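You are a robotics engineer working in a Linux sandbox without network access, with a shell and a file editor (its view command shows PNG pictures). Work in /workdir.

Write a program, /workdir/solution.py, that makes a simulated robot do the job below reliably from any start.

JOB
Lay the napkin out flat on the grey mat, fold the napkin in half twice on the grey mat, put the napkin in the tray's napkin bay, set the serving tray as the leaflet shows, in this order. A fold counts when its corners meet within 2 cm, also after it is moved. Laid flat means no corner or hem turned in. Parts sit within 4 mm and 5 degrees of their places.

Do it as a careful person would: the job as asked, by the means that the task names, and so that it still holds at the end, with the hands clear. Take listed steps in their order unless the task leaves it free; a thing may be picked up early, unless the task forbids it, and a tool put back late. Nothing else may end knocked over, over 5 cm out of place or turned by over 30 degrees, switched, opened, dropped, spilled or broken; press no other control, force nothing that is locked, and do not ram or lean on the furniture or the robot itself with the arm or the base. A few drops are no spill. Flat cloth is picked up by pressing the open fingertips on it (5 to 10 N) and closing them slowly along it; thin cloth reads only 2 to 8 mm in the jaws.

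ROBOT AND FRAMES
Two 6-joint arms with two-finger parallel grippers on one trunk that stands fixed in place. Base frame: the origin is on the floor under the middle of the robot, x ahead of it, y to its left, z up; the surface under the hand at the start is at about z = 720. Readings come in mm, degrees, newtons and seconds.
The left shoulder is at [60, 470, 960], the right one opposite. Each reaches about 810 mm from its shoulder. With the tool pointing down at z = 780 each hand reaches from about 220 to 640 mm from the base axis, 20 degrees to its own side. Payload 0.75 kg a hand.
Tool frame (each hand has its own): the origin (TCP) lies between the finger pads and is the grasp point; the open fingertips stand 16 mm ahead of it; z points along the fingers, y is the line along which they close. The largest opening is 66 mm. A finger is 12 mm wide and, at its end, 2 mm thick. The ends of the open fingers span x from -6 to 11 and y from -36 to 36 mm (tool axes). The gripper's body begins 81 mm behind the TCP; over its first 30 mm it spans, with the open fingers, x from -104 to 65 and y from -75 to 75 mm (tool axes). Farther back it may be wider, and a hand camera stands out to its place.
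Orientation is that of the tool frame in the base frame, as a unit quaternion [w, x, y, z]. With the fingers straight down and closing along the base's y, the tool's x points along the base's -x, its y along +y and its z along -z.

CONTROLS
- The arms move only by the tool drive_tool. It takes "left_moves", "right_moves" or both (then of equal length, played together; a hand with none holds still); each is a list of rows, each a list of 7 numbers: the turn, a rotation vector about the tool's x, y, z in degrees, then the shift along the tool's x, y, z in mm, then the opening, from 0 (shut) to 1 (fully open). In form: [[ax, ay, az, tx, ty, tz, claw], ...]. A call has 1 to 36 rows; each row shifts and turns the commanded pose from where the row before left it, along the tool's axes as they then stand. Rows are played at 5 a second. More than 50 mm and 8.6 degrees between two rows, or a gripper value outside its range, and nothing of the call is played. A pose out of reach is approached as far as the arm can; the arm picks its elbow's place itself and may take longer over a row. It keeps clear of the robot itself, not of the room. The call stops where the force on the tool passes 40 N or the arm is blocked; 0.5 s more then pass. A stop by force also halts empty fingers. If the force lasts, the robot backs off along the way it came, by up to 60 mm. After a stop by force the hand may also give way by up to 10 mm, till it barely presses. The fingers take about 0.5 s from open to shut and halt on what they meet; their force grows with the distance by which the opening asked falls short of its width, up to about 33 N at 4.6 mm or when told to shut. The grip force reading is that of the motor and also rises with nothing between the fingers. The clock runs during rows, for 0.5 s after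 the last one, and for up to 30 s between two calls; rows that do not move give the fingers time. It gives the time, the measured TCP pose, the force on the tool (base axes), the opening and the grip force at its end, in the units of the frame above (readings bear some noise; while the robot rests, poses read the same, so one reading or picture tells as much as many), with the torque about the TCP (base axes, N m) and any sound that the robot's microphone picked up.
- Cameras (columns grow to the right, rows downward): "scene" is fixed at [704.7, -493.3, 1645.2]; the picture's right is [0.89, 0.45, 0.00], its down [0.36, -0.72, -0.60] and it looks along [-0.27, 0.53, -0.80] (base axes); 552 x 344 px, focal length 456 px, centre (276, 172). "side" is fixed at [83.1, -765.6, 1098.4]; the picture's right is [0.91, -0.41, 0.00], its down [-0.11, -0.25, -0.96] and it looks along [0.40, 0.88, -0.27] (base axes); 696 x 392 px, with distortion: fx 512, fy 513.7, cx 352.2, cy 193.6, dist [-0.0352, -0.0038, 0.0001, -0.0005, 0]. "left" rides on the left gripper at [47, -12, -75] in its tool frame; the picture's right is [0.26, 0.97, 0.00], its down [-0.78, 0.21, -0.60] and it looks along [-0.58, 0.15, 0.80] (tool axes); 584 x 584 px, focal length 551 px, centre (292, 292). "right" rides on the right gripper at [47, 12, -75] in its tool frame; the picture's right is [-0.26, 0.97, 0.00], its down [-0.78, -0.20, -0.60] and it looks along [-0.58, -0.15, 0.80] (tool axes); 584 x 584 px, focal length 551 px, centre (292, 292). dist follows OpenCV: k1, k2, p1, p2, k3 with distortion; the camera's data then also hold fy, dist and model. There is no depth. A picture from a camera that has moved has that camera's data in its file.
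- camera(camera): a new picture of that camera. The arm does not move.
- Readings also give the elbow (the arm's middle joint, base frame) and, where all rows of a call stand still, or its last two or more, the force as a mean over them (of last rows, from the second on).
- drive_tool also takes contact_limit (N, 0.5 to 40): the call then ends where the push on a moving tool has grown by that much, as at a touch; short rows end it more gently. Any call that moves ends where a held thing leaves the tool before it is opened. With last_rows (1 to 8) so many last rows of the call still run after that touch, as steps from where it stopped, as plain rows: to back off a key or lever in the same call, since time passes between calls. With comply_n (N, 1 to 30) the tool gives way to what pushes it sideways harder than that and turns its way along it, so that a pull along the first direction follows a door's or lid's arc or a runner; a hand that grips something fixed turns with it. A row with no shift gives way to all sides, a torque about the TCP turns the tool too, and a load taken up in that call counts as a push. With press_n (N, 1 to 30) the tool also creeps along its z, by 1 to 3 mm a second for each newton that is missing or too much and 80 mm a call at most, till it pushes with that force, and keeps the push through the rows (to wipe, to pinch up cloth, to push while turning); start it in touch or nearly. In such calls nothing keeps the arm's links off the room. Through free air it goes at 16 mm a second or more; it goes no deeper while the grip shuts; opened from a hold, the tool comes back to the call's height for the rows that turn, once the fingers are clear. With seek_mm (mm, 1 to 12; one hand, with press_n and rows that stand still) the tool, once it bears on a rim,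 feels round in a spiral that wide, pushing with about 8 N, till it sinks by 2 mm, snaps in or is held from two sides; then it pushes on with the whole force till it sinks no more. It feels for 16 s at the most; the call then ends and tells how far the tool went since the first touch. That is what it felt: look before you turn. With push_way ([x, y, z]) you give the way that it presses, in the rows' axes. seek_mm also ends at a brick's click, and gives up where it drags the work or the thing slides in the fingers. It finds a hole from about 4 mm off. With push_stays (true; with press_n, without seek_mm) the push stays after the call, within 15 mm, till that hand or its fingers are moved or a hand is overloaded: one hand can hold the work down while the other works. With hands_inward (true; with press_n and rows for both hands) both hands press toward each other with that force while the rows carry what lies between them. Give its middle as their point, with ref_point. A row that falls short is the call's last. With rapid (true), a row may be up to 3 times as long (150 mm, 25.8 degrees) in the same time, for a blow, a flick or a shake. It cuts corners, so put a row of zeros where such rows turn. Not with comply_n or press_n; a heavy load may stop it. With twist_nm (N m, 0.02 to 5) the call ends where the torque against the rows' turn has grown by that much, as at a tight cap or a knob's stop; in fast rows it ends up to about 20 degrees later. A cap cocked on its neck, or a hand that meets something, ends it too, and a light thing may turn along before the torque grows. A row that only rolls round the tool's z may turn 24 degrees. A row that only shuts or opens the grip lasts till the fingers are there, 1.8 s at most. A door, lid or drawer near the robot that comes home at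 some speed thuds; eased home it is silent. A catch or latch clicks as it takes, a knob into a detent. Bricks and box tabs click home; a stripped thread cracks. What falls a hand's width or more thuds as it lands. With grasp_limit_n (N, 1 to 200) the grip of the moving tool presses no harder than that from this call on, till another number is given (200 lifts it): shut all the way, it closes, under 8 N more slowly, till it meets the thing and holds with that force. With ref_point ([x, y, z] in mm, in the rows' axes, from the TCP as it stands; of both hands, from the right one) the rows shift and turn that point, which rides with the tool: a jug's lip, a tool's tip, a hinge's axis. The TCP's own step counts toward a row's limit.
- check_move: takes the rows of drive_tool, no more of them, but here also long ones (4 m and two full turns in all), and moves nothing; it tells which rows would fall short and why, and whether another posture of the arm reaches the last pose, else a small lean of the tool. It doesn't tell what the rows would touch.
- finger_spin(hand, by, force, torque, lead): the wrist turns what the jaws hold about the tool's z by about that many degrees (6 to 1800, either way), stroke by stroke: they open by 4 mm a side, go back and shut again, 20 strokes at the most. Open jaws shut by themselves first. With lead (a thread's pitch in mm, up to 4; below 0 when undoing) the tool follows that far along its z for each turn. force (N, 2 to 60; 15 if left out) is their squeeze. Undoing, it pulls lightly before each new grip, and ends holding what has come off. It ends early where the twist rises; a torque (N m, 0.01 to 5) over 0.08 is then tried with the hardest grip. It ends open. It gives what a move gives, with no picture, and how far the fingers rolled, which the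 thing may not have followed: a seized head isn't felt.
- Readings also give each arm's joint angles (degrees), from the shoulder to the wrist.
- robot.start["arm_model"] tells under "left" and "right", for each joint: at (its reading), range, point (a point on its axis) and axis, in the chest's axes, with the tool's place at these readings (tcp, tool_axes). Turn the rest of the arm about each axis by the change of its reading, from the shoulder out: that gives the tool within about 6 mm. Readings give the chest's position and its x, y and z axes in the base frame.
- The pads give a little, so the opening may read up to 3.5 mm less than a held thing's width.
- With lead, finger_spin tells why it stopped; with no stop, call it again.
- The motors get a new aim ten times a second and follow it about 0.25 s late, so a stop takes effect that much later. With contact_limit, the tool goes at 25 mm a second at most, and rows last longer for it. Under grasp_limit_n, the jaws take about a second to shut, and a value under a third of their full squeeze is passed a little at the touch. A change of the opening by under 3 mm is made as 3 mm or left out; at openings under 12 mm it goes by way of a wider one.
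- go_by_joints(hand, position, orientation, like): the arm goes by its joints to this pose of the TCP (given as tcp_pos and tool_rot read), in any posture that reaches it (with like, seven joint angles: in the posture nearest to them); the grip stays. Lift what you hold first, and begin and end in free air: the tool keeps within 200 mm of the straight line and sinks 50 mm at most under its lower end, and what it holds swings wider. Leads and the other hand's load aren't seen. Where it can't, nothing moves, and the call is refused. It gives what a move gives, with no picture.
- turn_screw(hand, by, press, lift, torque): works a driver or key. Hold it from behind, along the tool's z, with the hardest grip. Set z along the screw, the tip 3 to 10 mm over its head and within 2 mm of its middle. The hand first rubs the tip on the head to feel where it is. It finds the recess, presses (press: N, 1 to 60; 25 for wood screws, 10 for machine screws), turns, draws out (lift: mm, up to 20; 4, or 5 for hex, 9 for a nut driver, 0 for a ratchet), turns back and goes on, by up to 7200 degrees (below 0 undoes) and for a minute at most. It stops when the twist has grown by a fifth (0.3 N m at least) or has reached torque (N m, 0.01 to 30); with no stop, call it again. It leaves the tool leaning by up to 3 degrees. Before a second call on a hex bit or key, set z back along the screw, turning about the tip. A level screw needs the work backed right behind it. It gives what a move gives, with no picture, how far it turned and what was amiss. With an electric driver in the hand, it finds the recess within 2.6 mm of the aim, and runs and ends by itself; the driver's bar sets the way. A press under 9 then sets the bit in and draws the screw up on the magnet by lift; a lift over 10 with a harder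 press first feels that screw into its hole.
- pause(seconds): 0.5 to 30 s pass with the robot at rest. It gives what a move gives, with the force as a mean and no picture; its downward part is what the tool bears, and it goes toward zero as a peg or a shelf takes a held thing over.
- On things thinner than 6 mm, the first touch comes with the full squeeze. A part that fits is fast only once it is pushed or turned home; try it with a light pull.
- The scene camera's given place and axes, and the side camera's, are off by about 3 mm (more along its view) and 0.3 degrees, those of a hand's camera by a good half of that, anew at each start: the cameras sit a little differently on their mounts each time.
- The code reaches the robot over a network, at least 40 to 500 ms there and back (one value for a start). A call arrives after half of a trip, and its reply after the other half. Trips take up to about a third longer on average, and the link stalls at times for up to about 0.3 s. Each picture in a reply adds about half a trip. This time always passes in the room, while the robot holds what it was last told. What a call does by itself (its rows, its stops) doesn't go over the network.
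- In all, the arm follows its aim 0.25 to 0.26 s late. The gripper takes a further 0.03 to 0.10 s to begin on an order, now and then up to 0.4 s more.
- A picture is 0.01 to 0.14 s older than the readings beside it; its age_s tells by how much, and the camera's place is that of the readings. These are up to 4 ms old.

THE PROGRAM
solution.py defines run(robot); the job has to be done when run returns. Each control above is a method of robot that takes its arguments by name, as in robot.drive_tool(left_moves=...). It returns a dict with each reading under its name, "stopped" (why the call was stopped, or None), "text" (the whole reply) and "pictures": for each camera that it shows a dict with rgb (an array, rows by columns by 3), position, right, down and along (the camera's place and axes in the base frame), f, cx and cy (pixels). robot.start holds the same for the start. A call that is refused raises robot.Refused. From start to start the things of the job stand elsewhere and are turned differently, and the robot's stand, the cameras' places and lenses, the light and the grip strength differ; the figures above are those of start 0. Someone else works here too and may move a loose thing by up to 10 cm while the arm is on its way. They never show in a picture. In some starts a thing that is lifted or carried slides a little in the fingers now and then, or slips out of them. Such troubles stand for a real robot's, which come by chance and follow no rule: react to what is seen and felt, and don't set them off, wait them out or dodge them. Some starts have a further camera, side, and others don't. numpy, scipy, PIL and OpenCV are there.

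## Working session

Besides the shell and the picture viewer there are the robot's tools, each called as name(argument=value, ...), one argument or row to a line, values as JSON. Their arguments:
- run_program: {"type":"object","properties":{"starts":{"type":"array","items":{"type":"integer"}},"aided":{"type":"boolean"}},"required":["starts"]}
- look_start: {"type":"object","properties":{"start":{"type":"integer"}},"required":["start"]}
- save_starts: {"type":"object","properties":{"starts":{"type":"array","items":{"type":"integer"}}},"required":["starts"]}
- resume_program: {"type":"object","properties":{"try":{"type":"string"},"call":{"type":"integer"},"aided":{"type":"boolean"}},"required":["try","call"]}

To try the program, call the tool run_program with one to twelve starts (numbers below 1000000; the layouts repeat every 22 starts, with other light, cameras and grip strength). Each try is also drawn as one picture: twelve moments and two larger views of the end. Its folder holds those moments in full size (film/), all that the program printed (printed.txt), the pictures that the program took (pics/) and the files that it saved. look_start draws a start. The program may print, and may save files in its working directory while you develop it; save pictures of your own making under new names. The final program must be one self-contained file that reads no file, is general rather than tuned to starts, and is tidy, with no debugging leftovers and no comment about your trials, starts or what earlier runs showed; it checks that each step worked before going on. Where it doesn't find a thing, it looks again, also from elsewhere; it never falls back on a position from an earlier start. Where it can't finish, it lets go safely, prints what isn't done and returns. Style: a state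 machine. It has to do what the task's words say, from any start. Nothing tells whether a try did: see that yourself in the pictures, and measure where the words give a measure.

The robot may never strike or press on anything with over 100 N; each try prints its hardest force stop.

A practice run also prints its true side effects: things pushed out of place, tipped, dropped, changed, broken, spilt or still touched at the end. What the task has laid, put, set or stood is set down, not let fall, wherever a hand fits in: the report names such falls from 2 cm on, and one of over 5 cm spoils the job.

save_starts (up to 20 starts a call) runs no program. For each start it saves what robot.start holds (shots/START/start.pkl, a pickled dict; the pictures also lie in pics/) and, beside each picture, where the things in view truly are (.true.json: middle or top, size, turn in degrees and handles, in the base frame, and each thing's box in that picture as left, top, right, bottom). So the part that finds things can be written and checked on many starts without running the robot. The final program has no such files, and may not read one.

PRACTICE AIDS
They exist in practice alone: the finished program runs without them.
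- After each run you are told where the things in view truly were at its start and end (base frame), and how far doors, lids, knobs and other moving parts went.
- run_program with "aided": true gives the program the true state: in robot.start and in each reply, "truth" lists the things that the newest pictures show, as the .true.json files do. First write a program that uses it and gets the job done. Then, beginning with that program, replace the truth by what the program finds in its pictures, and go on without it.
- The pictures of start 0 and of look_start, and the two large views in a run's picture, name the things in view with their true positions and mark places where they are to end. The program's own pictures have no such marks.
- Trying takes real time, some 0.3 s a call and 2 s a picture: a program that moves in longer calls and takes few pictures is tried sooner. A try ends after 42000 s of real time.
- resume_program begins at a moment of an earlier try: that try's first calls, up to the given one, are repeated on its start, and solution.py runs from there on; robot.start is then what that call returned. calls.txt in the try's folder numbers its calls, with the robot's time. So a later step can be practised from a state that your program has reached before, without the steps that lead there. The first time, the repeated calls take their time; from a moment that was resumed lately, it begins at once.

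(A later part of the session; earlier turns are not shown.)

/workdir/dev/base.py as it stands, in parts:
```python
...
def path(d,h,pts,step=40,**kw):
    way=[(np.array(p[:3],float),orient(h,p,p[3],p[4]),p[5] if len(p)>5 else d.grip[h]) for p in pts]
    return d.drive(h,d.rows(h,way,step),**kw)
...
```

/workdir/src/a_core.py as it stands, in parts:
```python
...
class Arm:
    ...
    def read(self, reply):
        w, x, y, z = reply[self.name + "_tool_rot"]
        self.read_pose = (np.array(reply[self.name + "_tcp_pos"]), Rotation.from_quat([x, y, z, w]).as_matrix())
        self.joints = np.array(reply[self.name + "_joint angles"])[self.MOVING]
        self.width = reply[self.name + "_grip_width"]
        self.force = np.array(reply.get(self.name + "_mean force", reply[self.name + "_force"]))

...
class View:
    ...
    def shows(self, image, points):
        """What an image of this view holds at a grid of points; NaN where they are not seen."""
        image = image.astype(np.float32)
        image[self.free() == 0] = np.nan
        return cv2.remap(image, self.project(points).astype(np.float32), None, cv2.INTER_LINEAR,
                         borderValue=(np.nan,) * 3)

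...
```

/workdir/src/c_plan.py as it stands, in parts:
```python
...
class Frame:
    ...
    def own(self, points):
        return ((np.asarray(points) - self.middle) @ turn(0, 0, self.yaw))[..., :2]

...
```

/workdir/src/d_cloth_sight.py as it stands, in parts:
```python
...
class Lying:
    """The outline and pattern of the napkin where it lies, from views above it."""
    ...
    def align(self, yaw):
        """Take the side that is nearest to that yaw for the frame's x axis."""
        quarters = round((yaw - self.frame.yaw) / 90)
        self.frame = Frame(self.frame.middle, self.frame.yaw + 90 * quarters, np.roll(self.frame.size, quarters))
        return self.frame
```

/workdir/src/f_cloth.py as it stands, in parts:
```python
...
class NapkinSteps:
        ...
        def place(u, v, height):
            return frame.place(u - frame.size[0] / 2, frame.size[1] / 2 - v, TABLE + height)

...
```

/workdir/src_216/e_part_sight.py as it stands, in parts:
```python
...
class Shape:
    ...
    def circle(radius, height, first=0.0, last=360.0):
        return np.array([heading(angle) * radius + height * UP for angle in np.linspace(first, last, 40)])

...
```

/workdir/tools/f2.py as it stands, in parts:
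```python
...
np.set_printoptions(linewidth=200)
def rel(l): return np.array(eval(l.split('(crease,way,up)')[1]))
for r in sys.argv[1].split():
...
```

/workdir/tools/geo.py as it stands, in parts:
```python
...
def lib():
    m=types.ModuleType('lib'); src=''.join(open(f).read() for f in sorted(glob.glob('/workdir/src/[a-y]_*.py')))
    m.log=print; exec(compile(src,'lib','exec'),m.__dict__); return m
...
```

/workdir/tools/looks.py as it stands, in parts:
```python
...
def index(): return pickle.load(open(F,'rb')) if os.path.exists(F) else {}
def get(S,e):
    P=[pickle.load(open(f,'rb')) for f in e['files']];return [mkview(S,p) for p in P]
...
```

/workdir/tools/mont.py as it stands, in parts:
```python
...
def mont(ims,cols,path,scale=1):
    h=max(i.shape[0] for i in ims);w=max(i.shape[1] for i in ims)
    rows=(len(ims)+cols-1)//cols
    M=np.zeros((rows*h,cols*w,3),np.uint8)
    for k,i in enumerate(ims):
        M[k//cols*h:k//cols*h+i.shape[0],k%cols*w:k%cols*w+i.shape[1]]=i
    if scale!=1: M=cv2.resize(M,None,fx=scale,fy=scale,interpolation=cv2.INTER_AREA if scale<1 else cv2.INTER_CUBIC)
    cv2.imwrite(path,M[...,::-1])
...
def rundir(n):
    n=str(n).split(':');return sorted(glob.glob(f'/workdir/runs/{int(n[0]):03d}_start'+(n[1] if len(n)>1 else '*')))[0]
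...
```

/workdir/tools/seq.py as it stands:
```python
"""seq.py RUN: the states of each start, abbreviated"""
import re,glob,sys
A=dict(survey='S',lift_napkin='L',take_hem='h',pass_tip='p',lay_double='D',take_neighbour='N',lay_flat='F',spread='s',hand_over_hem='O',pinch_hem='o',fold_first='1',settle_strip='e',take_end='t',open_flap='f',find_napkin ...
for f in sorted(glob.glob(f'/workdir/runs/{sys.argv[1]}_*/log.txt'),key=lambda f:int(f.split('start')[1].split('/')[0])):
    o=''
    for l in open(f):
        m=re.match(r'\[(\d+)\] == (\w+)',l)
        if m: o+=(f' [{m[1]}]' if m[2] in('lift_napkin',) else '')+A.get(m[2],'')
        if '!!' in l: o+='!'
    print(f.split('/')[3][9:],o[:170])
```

run_program(
  starts=[176,190,217,201,230,227,251,260,281,268,291,306],
  aided=true,
)

```text
start 176: the program ran to its end; ended at 744 s after 422 calls; force stops 0; side effects: table napkin is still touched; picture: runs/218_start176/film.png
truly, at the start (base frame, mm): napkin middle [333.0, 119.0, 747.0], its own corners [[267.0, 235.0, 727.0], [263.0, 62.0, 727.0], [325.0, 111.0, 797.0], [442.0, 194.0, 727.0]], 21% lying open; grey mat top [468.0, 520.0, 720.0], turned -90.0 degrees; tray's napkin bay top [324.0, 128.0, 726.0], turned -102.0 degrees; serving tray middle [363.0, 120.0, 730.0], turned -102.0 degrees; oil cruet middle [547.0, -129.0, 767.0], turned -163.0 degrees; yellow stopper middle [545.0, -200.0, 733.0], turned -137.0 degrees; salt pot middle [290.0, -90.0, 743.0], turned 93.0 degrees; blue lid middle [442.0, -228.0, 732.0], turned -61.0 degrees; oregano pot middle [417.0, -126.0, 743.0], turned -5.0 degrees; green lid middle [299.0, -188.0, 732.0], turned -81.0 degrees; pepper pot middle [219.0, -120.0, 743.0], turned 157.0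 degrees; black lid middle [228.0, -198.0, 732.0], turned -110.0 degrees; caper jar middle [393.0, -375.0, 753.0], turned -90.0 degrees; olive oil tin middle [262.0, -375.0, 740.0], turned 0.0 degrees; sea salt box middle [483.0, -370.0, 740.0], turned -86.0 degrees; tray leaflet middle [732.0, -8.0, 853.0], turned -90.0 degrees
truly, at the end (base frame, mm): napkin middle [396.0, 522.0, 721.0], its own corners [[394.0, 317.0, 726.0], [398.0, 315.0, 721.0], [550.0, 653.0, 725.0], [557.0, 648.0, 725.0]], 50% lying open; grey mat top [468.0, 520.0, 720.0], turned -90.0 degrees; tray's napkin bay top [324.0, 128.0, 726.0], turned -102.0 degrees; serving tray middle [363.0, 120.0, 730.0], turned -102.0 degrees; oil cruet middle [547.0, -129.0, 767.0], turned -163.0 degrees; yellow stopper middle [545.0, -200.0, 733.0], turned -137.0 degrees; salt pot middle [290.0, -90.0, 743.0], turned 93.0 degrees; blue lid middle [442.0, -228.0, 732.0], turned -61.0 degrees; oregano pot middle [417.0, -126.0, 743.0], turned -5.0 degrees; green lid middle [299.0, -188.0, 732.0], turned -81.0 degrees; pepper pot middle [219.0, -120.0, 743.0], turned 157.0 degrees; black lid middle [228.0, -198.0, 732.0], turned -110.0 degrees; olive oil tin middle [262.0, -375.0, 740.0], turned 0.0 degrees; caper jar middle [393.0, -375.0, 753.0], turned -90.0 degrees; sea salt box middle [483.0, -370.0, 740.0], turned -86.0 degrees; brown carton left wall middle [318.0, -540.0, 728.0], turned to 2.0 degrees (shut 90.0, open 0.0)
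truly, parts that move: brown carton left wall turns from 90 (shut) to 0 (open) degrees: 2 at the start, 2 to 2 on the way, 2 at the end; brown carton left bottom flap turns from 90 (shut) to 0 (open) degrees: 0 at the start, 0 to 0 on the way, 0 at the end; brown carton left top flap turns from 90 (shut) to 0 (open) degrees: 0 at the start, 0 to 0 on the way, 0 at the end
check_strip: the corners of the first fold do not meet
^^^^^^^^^
SystemError: out of real time

start 190: the program ran to its end; ended at 850 s after 505 calls; force stops 0; side effects: none; picture: runs/218_start190/film.png
truly, at the start (base frame, mm): napkin middle [415.0, 73.0, 747.0], its own corners [[334.0, 179.0, 727.0], [352.0, 7.0, 727.0], [408.0, 63.0, 797.0], [513.0, 160.0, 727.0]], 21% lying open; grey mat top [568.0, 420.0, 720.0], turned -90.0 degrees; tray's napkin bay top [404.0, 81.0, 726.0], turned -95.0 degrees; serving tray middle [444.0, 77.0, 730.0], turned -95.0 degrees; oil cruet middle [549.0, -239.0, 767.0], turned 122.0 degrees; yellow stopper middle [370.0, -237.0, 733.0], turned -101.0 degrees; salt pot middle [639.0, -277.0, 743.0], turned -172.0 degrees; blue lid middle [523.0, -317.0, 732.0], turned 49.0 degrees; oregano pot middle [388.0, -354.0, 743.0], turned 141.0 degrees; green lid middle [445.0, -208.0, 732.0], turned -121.0 degrees; pepper pot middle [307.0, -213.0, 743.0], turned -80.0 degrees; black lid middle [313.0, -289.0, 732.0], turned -73.0 degrees; olive oil tin middle [362.0, -475.0, 740.0], turned 0.0 degrees; caper jar middle [493.0, -475.0, 753.0], turned -90.0 degrees; sea salt box middle [583.0, -470.0, 740.0], turned -86.0 degrees
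truly, at the end (base frame, mm): napkin middle [562.0, 455.0, 721.0], its own corners [[671.0, 220.0, 721.0], [326.0, 343.0, 721.0], [451.0, 690.0, 733.0], [800.0, 566.0, 726.0]], 99% lying open; grey mat top [568.0, 420.0, 720.0], turned -90.0 degrees; tray's napkin bay top [404.0, 81.0, 726.0], turned -95.0 degrees; serving tray middle [444.0, 77.0, 730.0], turned -95.0 degrees; oil cruet middle [549.0, -239.0, 767.0], turned 122.0 degrees; yellow stopper middle [370.0, -237.0, 733.0], turned -101.0 degrees; salt pot middle [639.0, -277.0, 743.0], turned -172.0 degrees; blue lid middle [523.0, -317.0, 732.0], turned 49.0 degrees; oregano pot middle [388.0, -354.0, 743.0], turned 141.0 degrees; green lid middle [445.0, -208.0, 732.0], turned -121.0 degrees; pepper pot middle [307.0, -213.0, 743.0], turned -80.0 degrees; black lid middle [313.0, -289.0, 732.0], turned -73.0 degrees; folded t-shirt middle [471.0, 849.0, 751.0], turned -89.0 degrees; folded t-shirt middle [468.0, 852.0, 730.0], turned -91.0 degrees; olive oil tin middle [362.0, -475.0, 740.0], turned 0.0 degrees; laundry tub middle [803.0, 850.0, 762.0], turned -90.0 degrees
truly, parts that move: brown carton left bottom flap turns from 90 (shut) to 0 (open) degrees: 0 at the start, 0 to 0 on the way, 0 at the end; brown carton left wall turns from 90 (shut) to 0 (open) degrees: 2 at the start, 2 to 2 on the way, 2 at the end
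check_bay: the corners have shifted on the way to the bay
^^^^^^^^^
SystemError: out of real time

start 217: the program ran to its end; ended at 801 s after 402 calls; force stops 0; side effects: table napkin is still touched; picture: runs/218_start217/film.png
truly, at the start (base frame, mm): napkin middle [420.0, 146.0, 747.0], its own corners [[342.0, 254.0, 727.0], [356.0, 82.0, 727.0], [413.0, 136.0, 797.0], [521.0, 231.0, 727.0]], 21% lying open; grey mat top [568.0, 520.0, 720.0], turned -90.0 degrees; tray's napkin bay top [410.0, 154.0, 726.0], turned -97.0 degrees; serving tray middle [450.0, 149.0, 730.0], turned -97.0 degrees; oil cruet middle [643.0, -55.0, 767.0], turned 118.0 degrees; yellow stopper middle [480.0, -200.0, 733.0], turned 96.0 degrees; salt pot middle [551.0, -117.0, 743.0], turned -176.0 degrees; blue lid middle [619.0, -153.0, 732.0], turned 159.0 degrees; oregano pot middle [432.0, -135.0, 743.0], turned -17.0 degrees; green lid middle [403.0, -212.0, 732.0], turned -81.0 degrees; pepper pot middle [362.0, -96.0, 743.0], turned -104.0 degrees; black lid middle [310.0, -164.0, 732.0], turned 85.0 degrees; olive oil tin middle [362.0, -375.0, 740.0], turned 0.0 degrees; caper jar middle [493.0, -375.0, 753.0], turned -90.0 degrees
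truly, at the end (base frame, mm): napkin middle [501.0, 270.0, 773.0], its own corners [[667.0, 391.0, 721.0], [497.0, 120.0, 764.0], [491.0, 92.0, 766.0], [355.0, 415.0, 721.0]], 45% lying open; grey mat top [568.0, 520.0, 720.0], turned -90.0 degrees; tray's napkin bay top [410.0, 153.0, 726.0], turned -96.0 degrees; serving tray middle [449.0, 149.0, 730.0], turned -96.0 degrees; oil cruet middle [643.0, -55.0, 767.0], turned 118.0 degrees; yellow stopper middle [480.0, -200.0, 733.0], turned 96.0 degrees; salt pot middle [551.0, -117.0, 743.0], turned -176.0 degrees; blue lid middle [619.0, -153.0, 732.0], turned 159.0 degrees; oregano pot middle [432.0, -135.0, 743.0], turned -17.0 degrees; green lid middle [403.0, -212.0, 732.0], turned -81.0 degrees; pepper pot middle [362.0, -96.0, 743.0], turned -104.0 degrees; black lid middle [310.0, -164.0, 732.0], turned 85.0 degrees; tray leaflet middle [813.0, -27.0, 853.0], turned -91.0 degrees
truly, parts that move: brown carton left bottom flap turns from 90 (shut) to 0 (open) degrees: 0 at the start, 0 to 0 on the way, 0 at the end; brown carton left wall turns from 90 (shut) to 0 (open) degrees: 2 at the start, 2 to 2 on the way, 2 at the end; brown carton left top flap turns from 90 (shut) to 0 (open) degrees: 0 at the start, 0 to 0 on the way, 0 at the end; brown carton front bottom flap turns from 90 (shut) to 0 (open) degrees: 0 at the start, 0 to 0 on the way, 0 at the end
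take_neighbour: no neighbouring corner lies bare
check_strip: the corners of the first fold do not meet
^^^^^^^^^
SystemError: out of real time

start 201: the program ran to its end; ended at 756 s after 446 calls; force stops 0; side effects: table napkin is still touched; picture: runs/218_start201/film.png
truly, at the start (base frame, mm): napkin middle [459.0, -83.0, 747.0], its own corners [[380.0, 24.0, 727.0], [396.0, -148.0, 727.0], [452.0, -93.0, 797.0], [559.0, 3.0, 727.0]], 21% lying open; grey mat top [568.0, 320.0, 720.0], turned -90.0 degrees; tray's napkin bay top [449.0, -75.0, 726.0], turned -96.0 degrees; serving tray middle [489.0, -79.0, 730.0], turned -96.0 degrees; oil cruet middle [654.0, -321.0, 767.0], turned 137.0 degrees; yellow stopper middle [579.0, -370.0, 733.0], turned 22.0 degrees; salt pot middle [600.0, -454.0, 743.0], turned -26.0 degrees; blue lid middle [311.0, -444.0, 732.0], turned -86.0 degrees; oregano pot middle [478.0, -413.0, 743.0], turned -38.0 degrees; green lid middle [394.0, -305.0, 732.0], turned 136.0 degrees; pepper pot middle [315.0, -332.0, 743.0], turned -85.0 degrees; black lid middle [547.0, -304.0, 732.0], turned 19.0 degrees; olive oil tin middle [362.0, -575.0, 740.0], turned 0.0 degrees; caper jar middle [493.0, -575.0, 753.0], turned -90.0 degrees; sea salt box middle [583.0, -570.0, 740.0], turned -86.0 degrees
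truly, at the end (base frame, mm): napkin middle [472.0, 249.0, 756.0], its own corners [[323.0, 284.0, 721.0], [631.0, 411.0, 777.0], [331.0, 335.0, 728.0], [398.0, 94.0, 905.0]], 41% lying open; grey mat top [568.0, 320.0, 720.0], turned -90.0 degrees; tray's napkin bay top [449.0, -75.0, 726.0], turned -96.0 degrees; serving tray middle [489.0, -79.0, 730.0], turned -96.0 degrees; oil cruet middle [654.0, -321.0, 767.0], turned 137.0 degrees; yellow stopper middle [579.0, -370.0, 733.0], turned 22.0 degrees; salt pot middle [600.0, -454.0, 743.0], turned -26.0 degrees; blue lid middle [311.0, -444.0, 732.0], turned -86.0 degrees; oregano pot middle [478.0, -413.0, 743.0], turned -38.0 degrees; green lid middle [394.0, -305.0, 732.0], turned 136.0 degrees; pepper pot middle [315.0, -332.0, 743.0], turned -85.0 degrees; black lid middle [547.0, -304.0, 732.0], turned 19.0 degrees; folded t-shirt middle [471.0, 749.0, 751.0], turned -89.0 degrees; folded t-shirt middle [468.0, 753.0, 730.0], turned -91.0 degrees; laundry tub middle [803.0, 750.0, 762.0], turned -90.0 degrees; purple t-shirt middle [812.0, 760.0, 759.0], its own corners (two of the hem, then the upper outer ends) [[731.0, 765.0, 726.0], [807.0, 783.0, 725.0], [828.0, 662.0, 725.0], [751.0, 833.0, 727.0]], the middle of its top edge [904.0, 707.0, 726.0], 17% lying open
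truly, parts that move: brown carton left wall turns from 90 (shut) to 0 (open) degrees: 2 at the start, 2 to 2 on the way, 2 at the end; brown carton left top flap turns from 90 (shut) to 0 (open) degrees: 0 at the start, 0 to 0 on the way, 0 at the end
take_end: the fingers did not get hold of the cloth
take_end: the left hand cannot reach [517. 114. 823.]
take_end: the left hand cannot reach [521. 117. 823.]
take_end: the left hand cannot reach [528. 121. 823.]
^^^^^^^^^
SystemError: out of real time

start 230: the program ran to its end; ended at 853 s after 370 calls; force stops 0; side effects: table napkin is still touched; picture: runs/218_start230/film.png
truly, at the start (base frame, mm): napkin middle [393.0, 200.0, 747.0], its own corners [[318.0, 310.0, 727.0], [327.0, 138.0, 727.0], [386.0, 191.0, 797.0], [496.0, 282.0, 727.0]], 21% lying open; grey mat top [518.0, 570.0, 720.0], turned -90.0 degrees; serving tray middle [423.0, 203.0, 730.0], turned -98.0 degrees; oil cruet middle [350.0, -143.0, 767.0], turned 151.0 degrees; yellow stopper middle [411.0, -47.0, 733.0], turned -2.0 degrees; salt pot middle [269.0, -73.0, 743.0], turned 100.0 degrees; blue lid middle [573.0, -166.0, 732.0], turned -26.0 degrees; oregano pot middle [427.0, -177.0, 743.0], turned 14.0 degrees; green lid middle [478.0, -9.0, 732.0], turned 55.0 degrees; pepper pot middle [255.0, -151.0, 743.0], turned -120.0 degrees; black lid middle [566.0, -64.0, 732.0], turned -8.0 degrees; olive oil tin middle [312.0, -325.0, 740.0], turned 0.0 degrees; caper jar middle [443.0, -325.0, 753.0], turned -90.0 degrees; sea salt box middle [533.0, -320.0, 740.0], turned -86.0 degrees; tray leaflet middle [766.0, 28.0, 853.0], turned -89.0 degrees
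truly, at the end (base frame, mm): napkin middle [573.0, 336.0, 756.0], its own corners [[709.0, 546.0, 721.0], [484.0, 397.0, 721.0], [455.0, 201.0, 913.0], [512.0, 395.0, 721.0]], 31% lying open; grey mat top [518.0, 570.0, 720.0], turned -90.0 degrees; tray's napkin bay top [383.0, 208.0, 726.0], turned -98.0 degrees; serving tray middle [422.0, 202.0, 730.0], turned -98.0 degrees; oil cruet middle [350.0, -143.0, 767.0], turned 151.0 degrees; yellow stopper middle [411.0, -47.0, 733.0], turned -2.0 degrees; salt pot middle [269.0, -73.0, 743.0], turned 100.0 degrees; blue lid middle [573.0, -166.0, 732.0], turned -26.0 degrees; oregano pot middle [427.0, -177.0, 743.0], turned 14.0 degrees; green lid middle [478.0, -9.0, 732.0], turned 55.0 degrees; pepper pot middle [255.0, -151.0, 743.0], turned -120.0 degrees; black lid middle [566.0, -64.0, 732.0], turned -8.0 degrees; tray leaflet middle [766.0, 28.0, 853.0], turned -89.0 degrees
truly, parts that move: brown carton left wall turns from 90 (shut) to 0 (open) degrees: 2 at the start, 2 to 2 on the way, 2 at the end; brown carton left top flap turns from 90 (shut) to 0 (open) degrees: 0 at the start, 0 to 0 on the way, 0 at the end; brown carton left bottom flap turns from 90 (shut) to 0 (open) degrees: 0 at the start, 0 to 0 on the way, 0 at the end; brown carton front top flap turns from 90 (shut) to 0 (open) degrees: 0 at the start, 0 to 0 on the way, 0 at the end; brown carton front bottom flap turns from 90 (shut) to 0 (open) degrees: 0 at the start, 0 to 0 on the way, 0 at the end
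take_neighbour: no neighbouring corner lies bare
spread: the left hand cannot stand at [700. 649. 721.]
spread: the fingers did not get hold of the cloth
^^^^^^^^^
SystemError: out of real time

start 227: the program ran to its end; ended at 767 s after 417 calls; force stops 0; side effects: table napkin is still touched; picture: runs/218_start227/film.png
truly, at the start (base frame, mm): napkin middle [382.0, -3.0, 747.0], its own corners [[304.0, 105.0, 727.0], [318.0, -67.0, 727.0], [375.0, -12.0, 797.0], [483.0, 82.0, 727.0]], 21% lying open; grey mat top [518.0, 370.0, 720.0], turned -90.0 degrees; serving tray middle [412.0, 0.0, 730.0], turned -97.0 degrees; oil cruet middle [510.0, -237.0, 767.0], turned 150.0 degrees; yellow stopper middle [414.0, -237.0, 733.0], turned -15.0 degrees; salt pot middle [576.0, -349.0, 743.0], turned -47.0 degrees; blue lid middle [480.0, -361.0, 732.0], turned 2.0 degrees; oregano pot middle [345.0, -241.0, 743.0], turned -97.0 degrees; green lid middle [401.0, -319.0, 732.0], turned 65.0 degrees; pepper pot middle [251.0, -245.0, 743.0], turned 34.0 degrees; black lid middle [302.0, -325.0, 732.0], turned 48.0 degrees; olive oil tin middle [312.0, -525.0, 740.0], turned 0.0 degrees; caper jar middle [443.0, -525.0, 753.0], turned -90.0 degrees
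truly, at the end (base frame, mm): napkin middle [315.0, -93.0, 1222.0], its own corners [[311.0, -138.0, 1170.0], [273.0, -137.0, 1190.0], [369.0, -128.0, 1148.0], [344.0, -146.0, 1178.0]], 8% lying open; grey mat top [518.0, 370.0, 720.0], turned -90.0 degrees; tray's napkin bay top [372.0, 5.0, 726.0], turned -97.0 degrees; serving tray middle [412.0, 0.0, 730.0], turned -97.0 degrees; oil cruet middle [510.0, -237.0, 767.0], turned 150.0 degrees; yellow stopper middle [414.0, -237.0, 733.0], turned -15.0 degrees; salt pot middle [576.0, -349.0, 743.0], turned -47.0 degrees; blue lid middle [480.0, -361.0, 732.0], turned 2.0 degrees; oregano pot middle [345.0, -241.0, 743.0], turned -97.0 degrees; green lid middle [401.0, -319.0, 732.0], turned 65.0 degrees; pepper pot middle [251.0, -245.0, 743.0], turned 34.0 degrees; black lid middle [302.0, -325.0, 732.0], turned 48.0 degrees
truly, parts that move: brown carton left top flap turns from 90 (shut) to 0 (open) degrees: 0 at the start, 0 to 0 on the way, 0 at the end
stow: the fingers did not get hold of the cloth
check_bay: the corners have shifted on the way to the bay
^^^^^^^^^
SystemError: out of real time

start 251: the program ran to its end; ended at 845 s after 506 calls; force stops 0; side effects: none; picture: runs/218_start251/film.png
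truly, at the start (base frame, mm): napkin middle [452.0, 27.0, 747.0], its own corners [[361.0, 125.0, 727.0], [395.0, -45.0, 727.0], [446.0, 17.0, 797.0], [541.0, 124.0, 727.0]], 21% lying open; grey mat top [568.0, 420.0, 720.0], turned -90.0 degrees; serving tray middle [480.0, 34.0, 730.0], turned -90.0 degrees; oil cruet middle [582.0, -164.0, 767.0], turned -160.0 degrees; yellow stopper middle [621.0, -247.0, 733.0], turned -64.0 degrees; salt pot middle [481.0, -214.0, 743.0], turned -95.0 degrees; blue lid middle [553.0, -298.0, 732.0], turned -81.0 degrees; oregano pot middle [391.0, -186.0, 743.0], turned -90.0 degrees; green lid middle [440.0, -292.0, 732.0], turned 14.0 degrees; pepper pot middle [313.0, -213.0, 743.0], turned -96.0 degrees; black lid middle [339.0, -299.0, 732.0], turned -102.0 degrees; olive oil tin middle [362.0, -475.0, 740.0], turned 0.0 degrees; caper jar middle [493.0, -475.0, 753.0], turned -90.0 degrees; sea salt box middle [583.0, -470.0, 740.0], turned -86.0 degrees
truly, at the end (base frame, mm): napkin middle [451.0, -2.0, 729.0], its own corners [[532.0, 71.0, 731.0], [528.0, 85.0, 732.0], [545.0, 98.0, 732.0], [544.0, 96.0, 727.0]], 27% lying open; grey mat top [568.0, 420.0, 720.0], turned -90.0 degrees; tray's napkin bay top [441.0, 34.0, 726.0], turned -90.0 degrees; serving tray middle [481.0, 34.0, 730.0], turned -90.0 degrees; oil cruet middle [582.0, -164.0, 767.0], turned -160.0 degrees; yellow stopper middle [621.0, -247.0, 733.0], turned -64.0 degrees; salt pot middle [481.0, -214.0, 743.0], turned -95.0 degrees; blue lid middle [553.0, -298.0, 732.0], turned -81.0 degrees; oregano pot middle [391.0, -186.0, 743.0], turned -90.0 degrees; green lid middle [440.0, -292.0, 732.0], turned 14.0 degrees; pepper pot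 middle [313.0, -213.0, 743.0], turned -96.0 degrees; black lid middle [339.0, -299.0, 732.0], turned -102.0 degrees; olive oil tin middle [362.0, -475.0, 740.0], turned 0.0 degrees; caper jar middle [493.0, -475.0, 753.0], turned -90.0 degrees; tray leaflet middle [798.0, -36.0, 853.0], turned -98.0 degrees; brown carton left bottom flap middle [335.0, -640.0, 728.0], turned to 0.0 degrees (shut 90.0, open 0.0)
truly, parts that move: brown carton left wall turns from 90 (shut) to 0 (open) degrees: 2 at the start, 2 to 2 on the way, 2 at the end; brown carton left top flap turns from 90 (shut) to 0 (open) degrees: 0 at the start, 0 to 0 on the way, 0 at the end; brown carton left bottom flap turns from 90 (shut) to 0 (open) degrees: 0 at the start, 0 to 0 on the way, 0 at the end
spread: the left hand cannot stand at [650. 210. 721.]
spread: the left hand cannot stand at [649. 213. 721.]
stow: the fingers did not get hold of the cloth
^^^^^^^^^
SystemError: out of real time

start 260: the program ran to its end; ended at 755 s after 369 calls; force stops 0; side effects: table napkin is still touched; picture: runs/218_start260/film.png
truly, at the start (base frame, mm): napkin middle [352.0, 164.0, 747.0], its own corners [[247.0, 246.0, 727.0], [307.0, 84.0, 727.0], [348.0, 153.0, 797.0], [425.0, 273.0, 727.0]], 21% lying open; grey mat top [468.0, 520.0, 720.0], turned -90.0 degrees; tray's napkin bay top [340.0, 169.0, 726.0], turned -81.0 degrees; serving tray middle [379.0, 175.0, 730.0], turned -81.0 degrees; oil cruet middle [503.0, -117.0, 767.0], turned -167.0 degrees; yellow stopper middle [572.0, -83.0, 733.0], turned -58.0 degrees; salt pot middle [423.0, -112.0, 743.0], turned 78.0 degrees; blue lid middle [464.0, -202.0, 732.0], turned -100.0 degrees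; oregano pot middle [335.0, -61.0, 743.0], turned 7.0 degrees; green lid middle [235.0, -243.0, 732.0], turned 81.0 degrees; pepper pot middle [320.0, -173.0, 743.0], turned -131.0 degrees; black lid middle [209.0, -98.0, 732.0], turned -131.0 degrees; caper jar middle [393.0, -375.0, 753.0], turned -90.0 degrees; olive oil tin middle [262.0, -375.0, 740.0], turned 0.0 degrees; sea salt box middle [483.0, -370.0, 740.0], turned -86.0 degrees; tray leaflet middle [704.0, -18.0, 853.0], turned -89.0 degrees
truly, at the end (base frame, mm): napkin middle [536.0, 323.0, 737.0], its own corners [[440.0, 353.0, 725.0], [419.0, 144.0, 778.0], [451.0, 437.0, 721.0], [709.0, 509.0, 721.0]], 46% lying open; grey mat top [468.0, 520.0, 720.0], turned -90.0 degrees; tray's napkin bay top [340.0, 169.0, 726.0], turned -81.0 degrees; serving tray middle [379.0, 175.0, 730.0], turned -81.0 degrees; oil cruet middle [503.0, -117.0, 767.0], turned -167.0 degrees; yellow stopper middle [572.0, -83.0, 733.0], turned -58.0 degrees; salt pot middle [423.0, -112.0, 743.0], turned 78.0 degrees; blue lid middle [464.0, -202.0, 732.0], turned -100.0 degrees; oregano pot middle [335.0, -61.0, 743.0], turned 7.0 degrees; green lid middle [235.0, -243.0, 732.0], turned 81.0 degrees; pepper pot middle [320.0, -173.0, 743.0], turned -131.0 degrees; black lid middle [209.0, -98.0, 732.0], turned -131.0 degrees; tray leaflet middle [704.0, -18.0, 853.0], turned -89.0 degrees
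truly, parts that move: brown carton left bottom flap turns from 90 (shut) to 0 (open) degrees: 0 at the start, 0 to 0 on the way, 0 at the end; brown carton left top flap turns from 90 (shut) to 0 (open) degrees: 0 at the start, 0 to 0 on the way, 0 at the end; brown carton left wall turns from 90 (shut) to 0 (open) degrees: 2 at the start, 2 to 2 on the way, 2 at the end
check_strip: the corners of the first fold do not meet
take_neighbour: no neighbouring corner lies bare
^^^^^^^^^
SystemError: out of real time

start 281: the program ran to its end; ended at 769 s after 376 calls; force stops 0; side effects: table napkin is still touched; picture: runs/218_start281/film.png
truly, at the start (base frame, mm): napkin middle [353.0, 30.0, 747.0], its own corners [[290.0, 147.0, 727.0], [281.0, -25.0, 727.0], [345.0, 21.0, 797.0], [464.0, 101.0, 727.0]], 21% lying open; grey mat top [468.0, 420.0, 720.0], turned -90.0 degrees; serving tray middle [383.0, 30.0, 730.0], turned -104.0 degrees; oil cruet middle [512.0, -187.0, 767.0], turned -7.0 degrees; yellow stopper middle [425.0, -185.0, 733.0], turned -169.0 degrees; salt pot middle [311.0, -214.0, 743.0], turned 176.0 degrees; blue lid middle [394.0, -286.0, 732.0], turned 86.0 degrees; oregano pot middle [536.0, -288.0, 743.0], turned -164.0 degrees; green lid middle [312.0, -302.0, 732.0], turned -73.0 degrees; pepper pot middle [222.0, -200.0, 743.0], turned -65.0 degrees; black lid middle [244.0, -303.0, 732.0], turned 99.0 degrees
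truly, at the end (base frame, mm): napkin middle [327.0, 98.0, 1295.0], its own corners [[348.0, 41.0, 1102.0], [360.0, 49.0, 1105.0], [312.0, 147.0, 1337.0], [302.0, 135.0, 1318.0]], 10% lying open; grey mat top [468.0, 420.0, 720.0], turned -90.0 degrees; tray's napkin bay top [345.0, 39.0, 726.0], turned -104.0 degrees; serving tray middle [383.0, 30.0, 730.0], turned -104.0 degrees; oil cruet middle [512.0, -187.0, 767.0], turned -7.0 degrees; yellow stopper middle [425.0, -185.0, 733.0], turned -169.0 degrees; salt pot middle [311.0, -214.0, 743.0], turned 176.0 degrees; blue lid middle [394.0, -286.0, 732.0], turned 86.0 degrees; oregano pot middle [536.0, -288.0, 743.0], turned -164.0 degrees; green lid middle [312.0, -302.0, 732.0], turned -73.0 degrees; pepper pot middle [222.0, -200.0, 743.0], turned -65.0 degrees; black lid middle [244.0, -303.0, 732.0], turned 99.0 degrees
truly, parts that move: brown carton left top flap turns from 90 (shut) to 0 (open) degrees: 0 at the start, 0 to 0 on the way, 0 at the end
check_bay: the corners have shifted on the way to the bay
^^^^^^^^^
SystemError: out of real time

start 268: the program ran to its end; ended at 750 s after 434 calls; force stops 0; side effects: table napkin is still touched; picture: runs/218_start268/film.png
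truly, at the start (base frame, mm): napkin middle [427.0, -72.0, 747.0], its own corners [[335.0, 25.0, 727.0], [371.0, -144.0, 727.0], [421.0, -82.0, 797.0], [515.0, 26.0, 727.0]], 21% lying open; grey mat top [568.0, 320.0, 720.0], turned -90.0 degrees; serving tray middle [456.0, -64.0, 730.0], turned -89.0 degrees; oil cruet middle [547.0, -326.0, 767.0], turned 22.0 degrees; yellow stopper middle [668.0, -422.0, 733.0], turned 81.0 degrees; salt pot middle [651.0, -262.0, 743.0], turned -116.0 degrees; blue lid middle [530.0, -399.0, 732.0], turned -116.0 degrees; oregano pot middle [452.0, -319.0, 743.0], turned -77.0 degrees; green lid middle [449.0, -405.0, 732.0], turned 171.0 degrees; pepper pot middle [307.0, -300.0, 743.0], turned -66.0 degrees; black lid middle [336.0, -386.0, 732.0], turned 149.0 degrees
truly, at the end (base frame, mm): napkin middle [725.0, 184.0, 965.0], its own corners [[648.0, 60.0, 1159.0], [798.0, 350.0, 1095.0], [820.0, 343.0, 792.0], [631.0, 53.0, 805.0]], 15% lying open; grey mat top [568.0, 320.0, 720.0], turned -90.0 degrees; tray's napkin bay top [416.0, -65.0, 726.0], turned -89.0 degrees; serving tray middle [456.0, -64.0, 730.0], turned -89.0 degrees; oil cruet middle [547.0, -326.0, 767.0], turned 22.0 degrees; yellow stopper middle [668.0, -422.0, 733.0], turned 81.0 degrees; salt pot middle [651.0, -262.0, 743.0], turned -116.0 degrees; blue lid middle [530.0, -399.0, 732.0], turned -116.0 degrees; oregano pot middle [452.0, -319.0, 743.0], turned -77.0 degrees; green lid middle [449.0, -405.0, 732.0], turned 171.0 degrees; pepper pot middle [307.0, -300.0, 743.0], turned -66.0 degrees; black lid middle [336.0, -386.0, 732.0], turned 149.0 degrees; tray leaflet middle [818.0, -138.0, 853.0], turned -94.0 degrees
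truly, parts that move: brown carton left wall turns from 90 (shut) to 0 (open) degrees: 2 at the start, 2 to 2 on the way, 2 at the end
spread: the left hand cannot stand at [687. 113. 721.]
spread: the napkin does not lie open
^^^^^^^^^
SystemError: out of real time

start 291: the program ran to its end; ended at 802 s after 472 calls; force stops 0; side effects: table napkin is still touched; picture: runs/218_start291/film.png
truly, at the start (base frame, mm): napkin middle [413.0, 162.0, 747.0], its own corners [[318.0, 256.0, 727.0], [360.0, 88.0, 727.0], [408.0, 152.0, 797.0], [498.0, 263.0, 727.0]], 21% lying open; grey mat top [568.0, 520.0, 720.0], turned -90.0 degrees; serving tray middle [442.0, 171.0, 730.0], turned -87.0 degrees; oil cruet middle [634.0, -120.0, 767.0], turned 153.0 degrees; yellow stopper middle [432.0, -130.0, 733.0], turned -69.0 degrees; salt pot middle [583.0, -38.0, 743.0], turned 175.0 degrees; blue lid middle [636.0, -200.0, 732.0], turned 127.0 degrees; oregano pot middle [492.0, -119.0, 743.0], turned -176.0 degrees; green lid middle [548.0, -208.0, 732.0], turned 102.0 degrees; pepper pot middle [337.0, -48.0, 743.0], turned -107.0 degrees; black lid middle [348.0, -145.0, 732.0], turned -71.0 degrees; olive oil tin middle [362.0, -375.0, 740.0], turned 0.0 degrees; caper jar middle [493.0, -375.0, 753.0], turned -90.0 degrees; sea salt box middle [583.0, -370.0, 740.0], turned -86.0 degrees
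truly, at the end (base frame, mm): napkin middle [445.0, 344.0, 727.0], its own corners [[438.0, 138.0, 727.0], [427.0, 182.0, 727.0], [603.0, 475.0, 721.0], [603.0, 465.0, 730.0]], 48% lying open; grey mat top [568.0, 520.0, 720.0], turned -90.0 degrees; tray's napkin bay top [402.0, 168.0, 726.0], turned -87.0 degrees; serving tray middle [442.0, 171.0, 730.0], turned -87.0 degrees; oil cruet middle [634.0, -120.0, 767.0], turned 153.0 degrees; yellow stopper middle [432.0, -130.0, 733.0], turned -69.0 degrees; salt pot middle [583.0, -38.0, 743.0], turned 175.0 degrees; blue lid middle [636.0, -200.0, 732.0], turned 127.0 degrees; oregano pot middle [492.0, -119.0, 743.0], turned -176.0 degrees; green lid middle [548.0, -208.0, 732.0], turned 102.0 degrees; pepper pot middle [337.0, -48.0, 743.0], turned -107.0 degrees; black lid middle [348.0, -145.0, 732.0], turned -71.0 degrees; olive oil tin middle [362.0, -375.0, 740.0], turned 0.0 degrees; caper jar middle [493.0, -375.0, 753.0], turned -90.0 degrees; brown carton left bottom flap middle [336.0, -540.0, 728.0], turned to 0.0 degrees (shut 90.0, open 0.0); brown carton left wall middle [418.0, -540.0, 728.0], turned to 2.0 degrees (shut 90.0, open 0.0)
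truly, parts that move: brown carton left bottom flap turns from 90 (shut) to 0 (open) degrees: 0 at the start, 0 to 0 on the way, 0 at the end; brown carton left wall turns from 90 (shut) to 0 (open) degrees: 2 at the start, 2 to 2 on the way, 2 at the end; brown carton front bottom flap turns from 90 (shut) to 0 (open) degrees: 0 at the start, 0 to 0 on the way, 0 at the end; brown carton left top flap turns from 90 (shut) to 0 (open) degrees: 0 at the start, 0 to 0 on the way, 0 at the end
check_bay: the corners have shifted on the way to the bay
^^^^^^^^^
SystemError: out of real time

start 306: the program ran to its end; ended at 614 s after 336 calls; force stops 0; side effects: table napkin is still touched; picture: runs/218_start306/film.png
truly, at the start (base frame, mm): napkin middle [403.0, -15.0, 747.0], its own corners [[333.0, 98.0, 727.0], [335.0, -74.0, 727.0], [396.0, -23.0, 797.0], [510.0, 64.0, 727.0]], 21% lying open; grey mat top [518.0, 370.0, 720.0], turned -90.0 degrees; serving tray middle [433.0, -13.0, 730.0], turned -100.0 degrees; oil cruet middle [426.0, -248.0, 767.0], turned -7.0 degrees; yellow stopper middle [625.0, -301.0, 733.0], turned 105.0 degrees; salt pot middle [519.0, -291.0, 743.0], turned 32.0 degrees; blue lid middle [432.0, -356.0, 732.0], turned 149.0 degrees; oregano pot middle [358.0, -301.0, 743.0], turned -98.0 degrees; green lid middle [347.0, -398.0, 732.0], turned -32.0 degrees; pepper pot middle [303.0, -215.0, 743.0], turned -87.0 degrees; black lid middle [252.0, -329.0, 732.0], turned -84.0 degrees; caper jar middle [443.0, -525.0, 753.0], turned -90.0 degrees; olive oil tin middle [312.0, -525.0, 740.0], turned 0.0 degrees; sea salt box middle [533.0, -520.0, 740.0], turned -86.0 degrees
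truly, at the end (base frame, mm): napkin middle [320.0, -112.0, 1308.0], its own corners [[350.0, -142.0, 1320.0], [316.0, -152.0, 1114.0], [276.0, -143.0, 1115.0], [354.0, -132.0, 1344.0]], 9% lying open; grey mat top [518.0, 370.0, 720.0], turned -90.0 degrees; serving tray middle [433.0, -13.0, 730.0], turned -100.0 degrees; oil cruet middle [426.0, -248.0, 767.0], turned -7.0 degrees; yellow stopper middle [625.0, -301.0, 733.0], turned 105.0 degrees; salt pot middle [519.0, -291.0, 743.0], turned 32.0 degrees; blue lid middle [432.0, -356.0, 732.0], turned 149.0 degrees; oregano pot middle [358.0, -301.0, 743.0], turned -98.0 degrees; green lid middle [347.0, -398.0, 732.0], turned -32.0 degrees; pepper pot middle [303.0, -215.0, 743.0], turned -87.0 degrees; black lid middle [252.0, -329.0, 732.0], turned -84.0 degrees
truly, parts that move: brown carton left bottom flap turns from 90 (shut) to 0 (open) degrees: 0 at the start, 0 to 0 on the way, 0 at the end
take_neighbour: no neighbouring corner lies bare
check_strip: the corners of the first fold do not meet
^^^^^^^^^
SystemError: out of real time
```

```bash
cd /workdir; python3 tools/seq.py 218; for d in runs/218_start*; do echo ${d#runs/}; grep -E '!!|GAP|Error|   strip|rel strip' $d/log.txt | sed 's/(crease,way,up)//' | cut -c1-130; done
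```

```text
176 S [29]LhkhDNFsOo1ev! [223]LhkhphphDNFsOo1evt
190 S [29]LhDNFsOo1evt2cfcWBB! [332]LhkhphphDNFs
201 S [29]LhkhphphDNFsOo1evt!evt!evt!evt!e! [350]LhkhphphD
217 S [29]LhDN! [67]LhDNFsOo1ev! [240]LhDNFsOo
227 S [29]LhDNFsOo1evt2cfcW!cWBB! [346]Lhkhphp
230 S [29]LhDN! [66]LhkhDNFs! [165]LhDNFs! [332]LhDN
251 S [29]LhDNFs! [115]LhDNFs! [207]LhDNFsOo1evt2cfcW!cWB
260 S [29]LhDNFsOo1ev! [212]LhkhphphphphDN!
268 S [29]LhkhphphDNFs! [203]LhDNFs! [331]LhkhphphDNF
281 S [29]LhDNFsOo1evt2cfcWB! [281]Lhkhphphp
291 S [29]LhDNFsOo1evt2cfcWB! [317]LhDNFsOo1e
306 S [29]LhkhphphDN! [125]LhDNFsOo1ev! [266]Lhkhphp
218_start176
[219]    strip right 168 0 [2.3 0.5]
[219]    strip left 202 0 [ 0.8 32.3]
[219]    rel strip  [[12, 186, -1], [-24, 187, -1], [2, -184, -1], [10, -188, 3]]
[219] !! check_strip the corners of the first fold do not meet
[417]    strip right 182 2 [1.3 2. ]
[417]    strip left 187 2 [3.7 1.7]
[417]    rel strip  [[2, -186, 0], [6, -185, -2], [-8, 186, 2], [0, 185, 2]]
    if time.time() - _D.t0 > O('real', 2400): raise SystemError('out of real time')
SystemError: out of real time
218_start190
[235]    strip right 184 1 [12.6  1.4]
[235]    strip left 184 1 [0.7 1.2]
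[235]    rel strip  [[-2, 192, -1], [-4, 184, -1], [1, -194, -1], [5, -182, 2]]
[290]    GAP 22 true 15 [188.   4. 186.  14.] inside [6. 8. 9.] corner 8.0
[328]    GAP 23 true 14 [194.   5. 191.  14.] inside [6. 8. 9.] corner 7.0
[328] !! check_bay the corners have shifted on the way to the bay
    if time.time() - _D.t0 > O('real', 2400): raise SystemError('out of real time')
SystemError: out of real time
218_start201
[243]    strip right 138 0 [3.6 0.3]
[243]    strip left 181 -1 [-0.1 -1.3]
[243]    rel strip  [[22, 185, 0], [-6, -187, 0], [-11, -187, 0], [-5, 188, 0]]
[262] !! take_end the fingers did not get hold of the cloth
[281]    strip right 141 1 [4.2 0.6]
[281]    strip left 188 -1 [0.4 3.9]
[281]    rel strip  [[19, 184, 0], [-4, -186, 0], [-10, -186, 0], [-5, 187, 0]]
[290] !! take_end the left hand cannot reach [517. 114. 823.]
[298]    strip right 143 1 [3.8 0.6]
[298]    strip left 188 -2 [0.2 3. ]
[298]    rel strip  [[18, 185, 0], [-4, -187, 0], [-9, -187, 0], [-6, 188, 0]]
[307] !! take_end the left hand cannot reach [521. 117. 823.]
[326]    strip right 143 1 [4.3 0.9]
[326]    strip left 190 -1 [0.1 7.8]
[326]    rel strip  [[17, 184, 0], [-3, -185, 0], [-7, -185, 0], [-8, 186, 0]]
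[342] !! take_end the left hand cannot reach [528. 121. 823.]
[346] !! settle_strip too often
    if time.time() - _D.t0 > O('real', 2400): raise SystemError('out of real time')
SystemError: out of real time
218_start217
[62] !! take_neighbour no neighbouring corner lies bare
[236]    strip right 185 6 [1.6 6.3]
[236]    strip left 185 2 [15.9  1.6]
[236]    rel strip  [[-6, -192, -2], [4, -181, -2], [1, 196, -2], [1, 178, 6]]
[236] !! check_strip the corners of the first fold do not meet
    if time.time() - _D.t0 > O('real', 2400): raise SystemError('out of real time')
SystemError: out of real time
218_start227
[209]    strip right 179 1 [5.8 0.8]
[209]    strip left 187 1 [0.5 2.1]
[209]    rel strip  [[6, 187, 0], [-6, 187, 0], [-4, -188, 0], [5, -186, 1]]
[264]    GAP 13 true 13 [183.   4. 184.   8.] inside [ 3.  6. 10.] corner 4.0
[283] !! stow the fingers did not get hold of the cloth
[295]    GAP 17 true 14 [182.   9. 189.  10.] inside [ 3.  6. 10.] corner 2.0
[342]    GAP 55 true 16 [209.   3. 203.  25.] inside [4. 6. 7.] corner -2.0
[342] !! check_bay the corners have shifted on the way to the bay
    if time.time() - _D.t0 > O('real', 2400): raise SystemError('out of real time')
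SystemError: out of real time
218_start230
[61] !! take_neighbour no neighbouring corner lies bare
[161] !! spread the left hand cannot stand at [700. 649. 721.]
[328] !! spread the fingers did not get hold of the cloth
    if time.time() - _D.t0 > O('real', 2400): raise SystemError('out of real time')
SystemError: out of real time
218_start251
[111] !! spread the left hand cannot stand at [650. 210. 721.]
[203] !! spread the left hand cannot stand at [649. 213. 721.]
[398]    strip right 185 1 [7.4 1.3]
[398]    strip left 182 2 [2.3 2. ]
[398]    rel strip  [[2, -187, -1], [8, -181, -1], [4, 194, 3], [-14, 173, -1]]
[454]    GAP 21 true 27 [185.   8. 191.  14.] inside [-1.  1.  2.] corner 0.0
[464] !! stow the fingers did not get hold of the cloth
[476]    GAP 20 true 27 [182.   7. 191.  14.] inside [0. 2. 4.] corner 0.0
    if time.time() - _D.t0 > O('real', 2400): raise SystemError('out of real time')
SystemError: out of real time
218_start260
[208]    strip right 183 1 [2.6 1. ]
[208]    strip left 202 1 [ 3.6 32.7]
[208]    rel strip  [[16, 184, -2], [-18, 189, -2], [-1, -182, -2], [2, -191, 4]]
[208] !! check_strip the corners of the first fold do not meet
[366] !! take_neighbour no neighbouring corner lies bare
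    if time.time() - _D.t0 > O('real', 2400): raise SystemError('out of real time')
SystemError: out of real time
218_start268
[199] !! spread the left hand cannot stand at [687. 113. 721.]
[327] !! spread the napkin does not lie open
    if time.time() - _D.t0 > O('real', 2400): raise SystemError('out of real time')
SystemError: out of real time
218_start281
[192]    strip right 184 1 [8.  1.3]
[192]    strip left 183 1 [0.7 1.4]
[192]    rel strip  [[0, 190, 0], [1, 181, 0], [-3, -188, 0], [2, -183, 2]]
[247]    GAP 12 true 13 [189.   3. 185.   5.] inside [5. 6. 6.] corner 6.0
[277]    GAP 26 true 20 [194.  17. 190.   4.] inside [5. 6. 7.] corner 6.0
[277] !! check_bay the corners have shifted on the way to the bay
    if time.time() - _D.t0 > O('real', 2400): raise SystemError('out of real time')
SystemError: out of real time
218_start291
[228]    strip right 180 -1 [ 2.1 -0.6]
[228]    strip left 193 1 [ 0.7 13.7]
[228]    rel strip  [[9, 185, -1], [-15, 188, -1], [1, -186, -1], [4, -188, 3]]
[283]    GAP 24 true 25 [190.  16. 195.  15.] inside [ 6.  8. 13.] corner 6.0
[313]    GAP 55 true 33 [212.  14. 185.   9.] inside [5. 6. 8.] corner 4.0
[313] !! check_bay the corners have shifted on the way to the bay
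    if time.time() - _D.t0 > O('real', 2400): raise SystemError('out of real time')
SystemError: out of real time
218_start306
[120] !! take_neighbour no neighbouring corner lies bare
[262]    strip right 187 3 [10.4  3.2]
[262]    strip left 189 21 [ 0.3 21.2]
[262]    rel strip  [[10, 183, 0], [-1, -193, -4], [3, -182, 0], [-13, 191, 4]]
[262] !! check_strip the corners of the first fold do not meet
    if time.time() - _D.t0 > O('real', 2400): raise SystemError('out of real time')
SystemError: out of real time
```

```bash
cd /workdir && python3 tools/looks.py 218 >/dev/null; cat > tools/vq.py <<'E'
"""vq.py "RUNS" state: the plumb view of each square, rectified, with the outline and the true corners"""
import sys;sys.path.insert(0,'/workdir/tools')
from looks import *
import warnings;warnings.simplefilter('ignore')
S=lib();I=index();ims=[]
for k in sorted(I):
    e=I[k]
    if e['tag']!='stereo' or e['c'] is None or str(k[0]) not in sys.argv[1] or len(e['files'])<4 or e['state']!=sys.argv[2]: continue
    log=open(rundir(f'{k[0]}:{k[1]}')+'/log.txt').read()
    if f"[{e['end']}]    GAP" not in log: continue
    lv=731 if e['state']=='check_bay' else 725
    V=get(S,e);n=S.Lying(V[-1:],lv);f=n.align(90);v=V[-1];c=e['c'];r=0.8
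    X=f.place(np.arange(140,-140,-r),np.arange(-140,140,r)[:,None],lv);im=np.nan_to_num(v.shows(v.rgb,X)).astype(np.uint8)
    px=lambda P:((f.own(P)*[-1,1]+140)/r).astype(int)
    for q in px(n.outline)[::2]: cv2.circle(im,tuple(q.tolist()),0,(0,255,0),-1)
    for q in px(c): cv2.circle(im,tuple(q.tolist()),2,(0,255,255),1)
    ims.append(lab(im,f"{k[1]} {(v.eye-f.middle).round().astype(int)} h{len(n.hidden)}"))
mont(ims,4,'/workdir/view/m.png')
E
python3 tools/vq.py 218 check_bay
```

```text
(no output)
```

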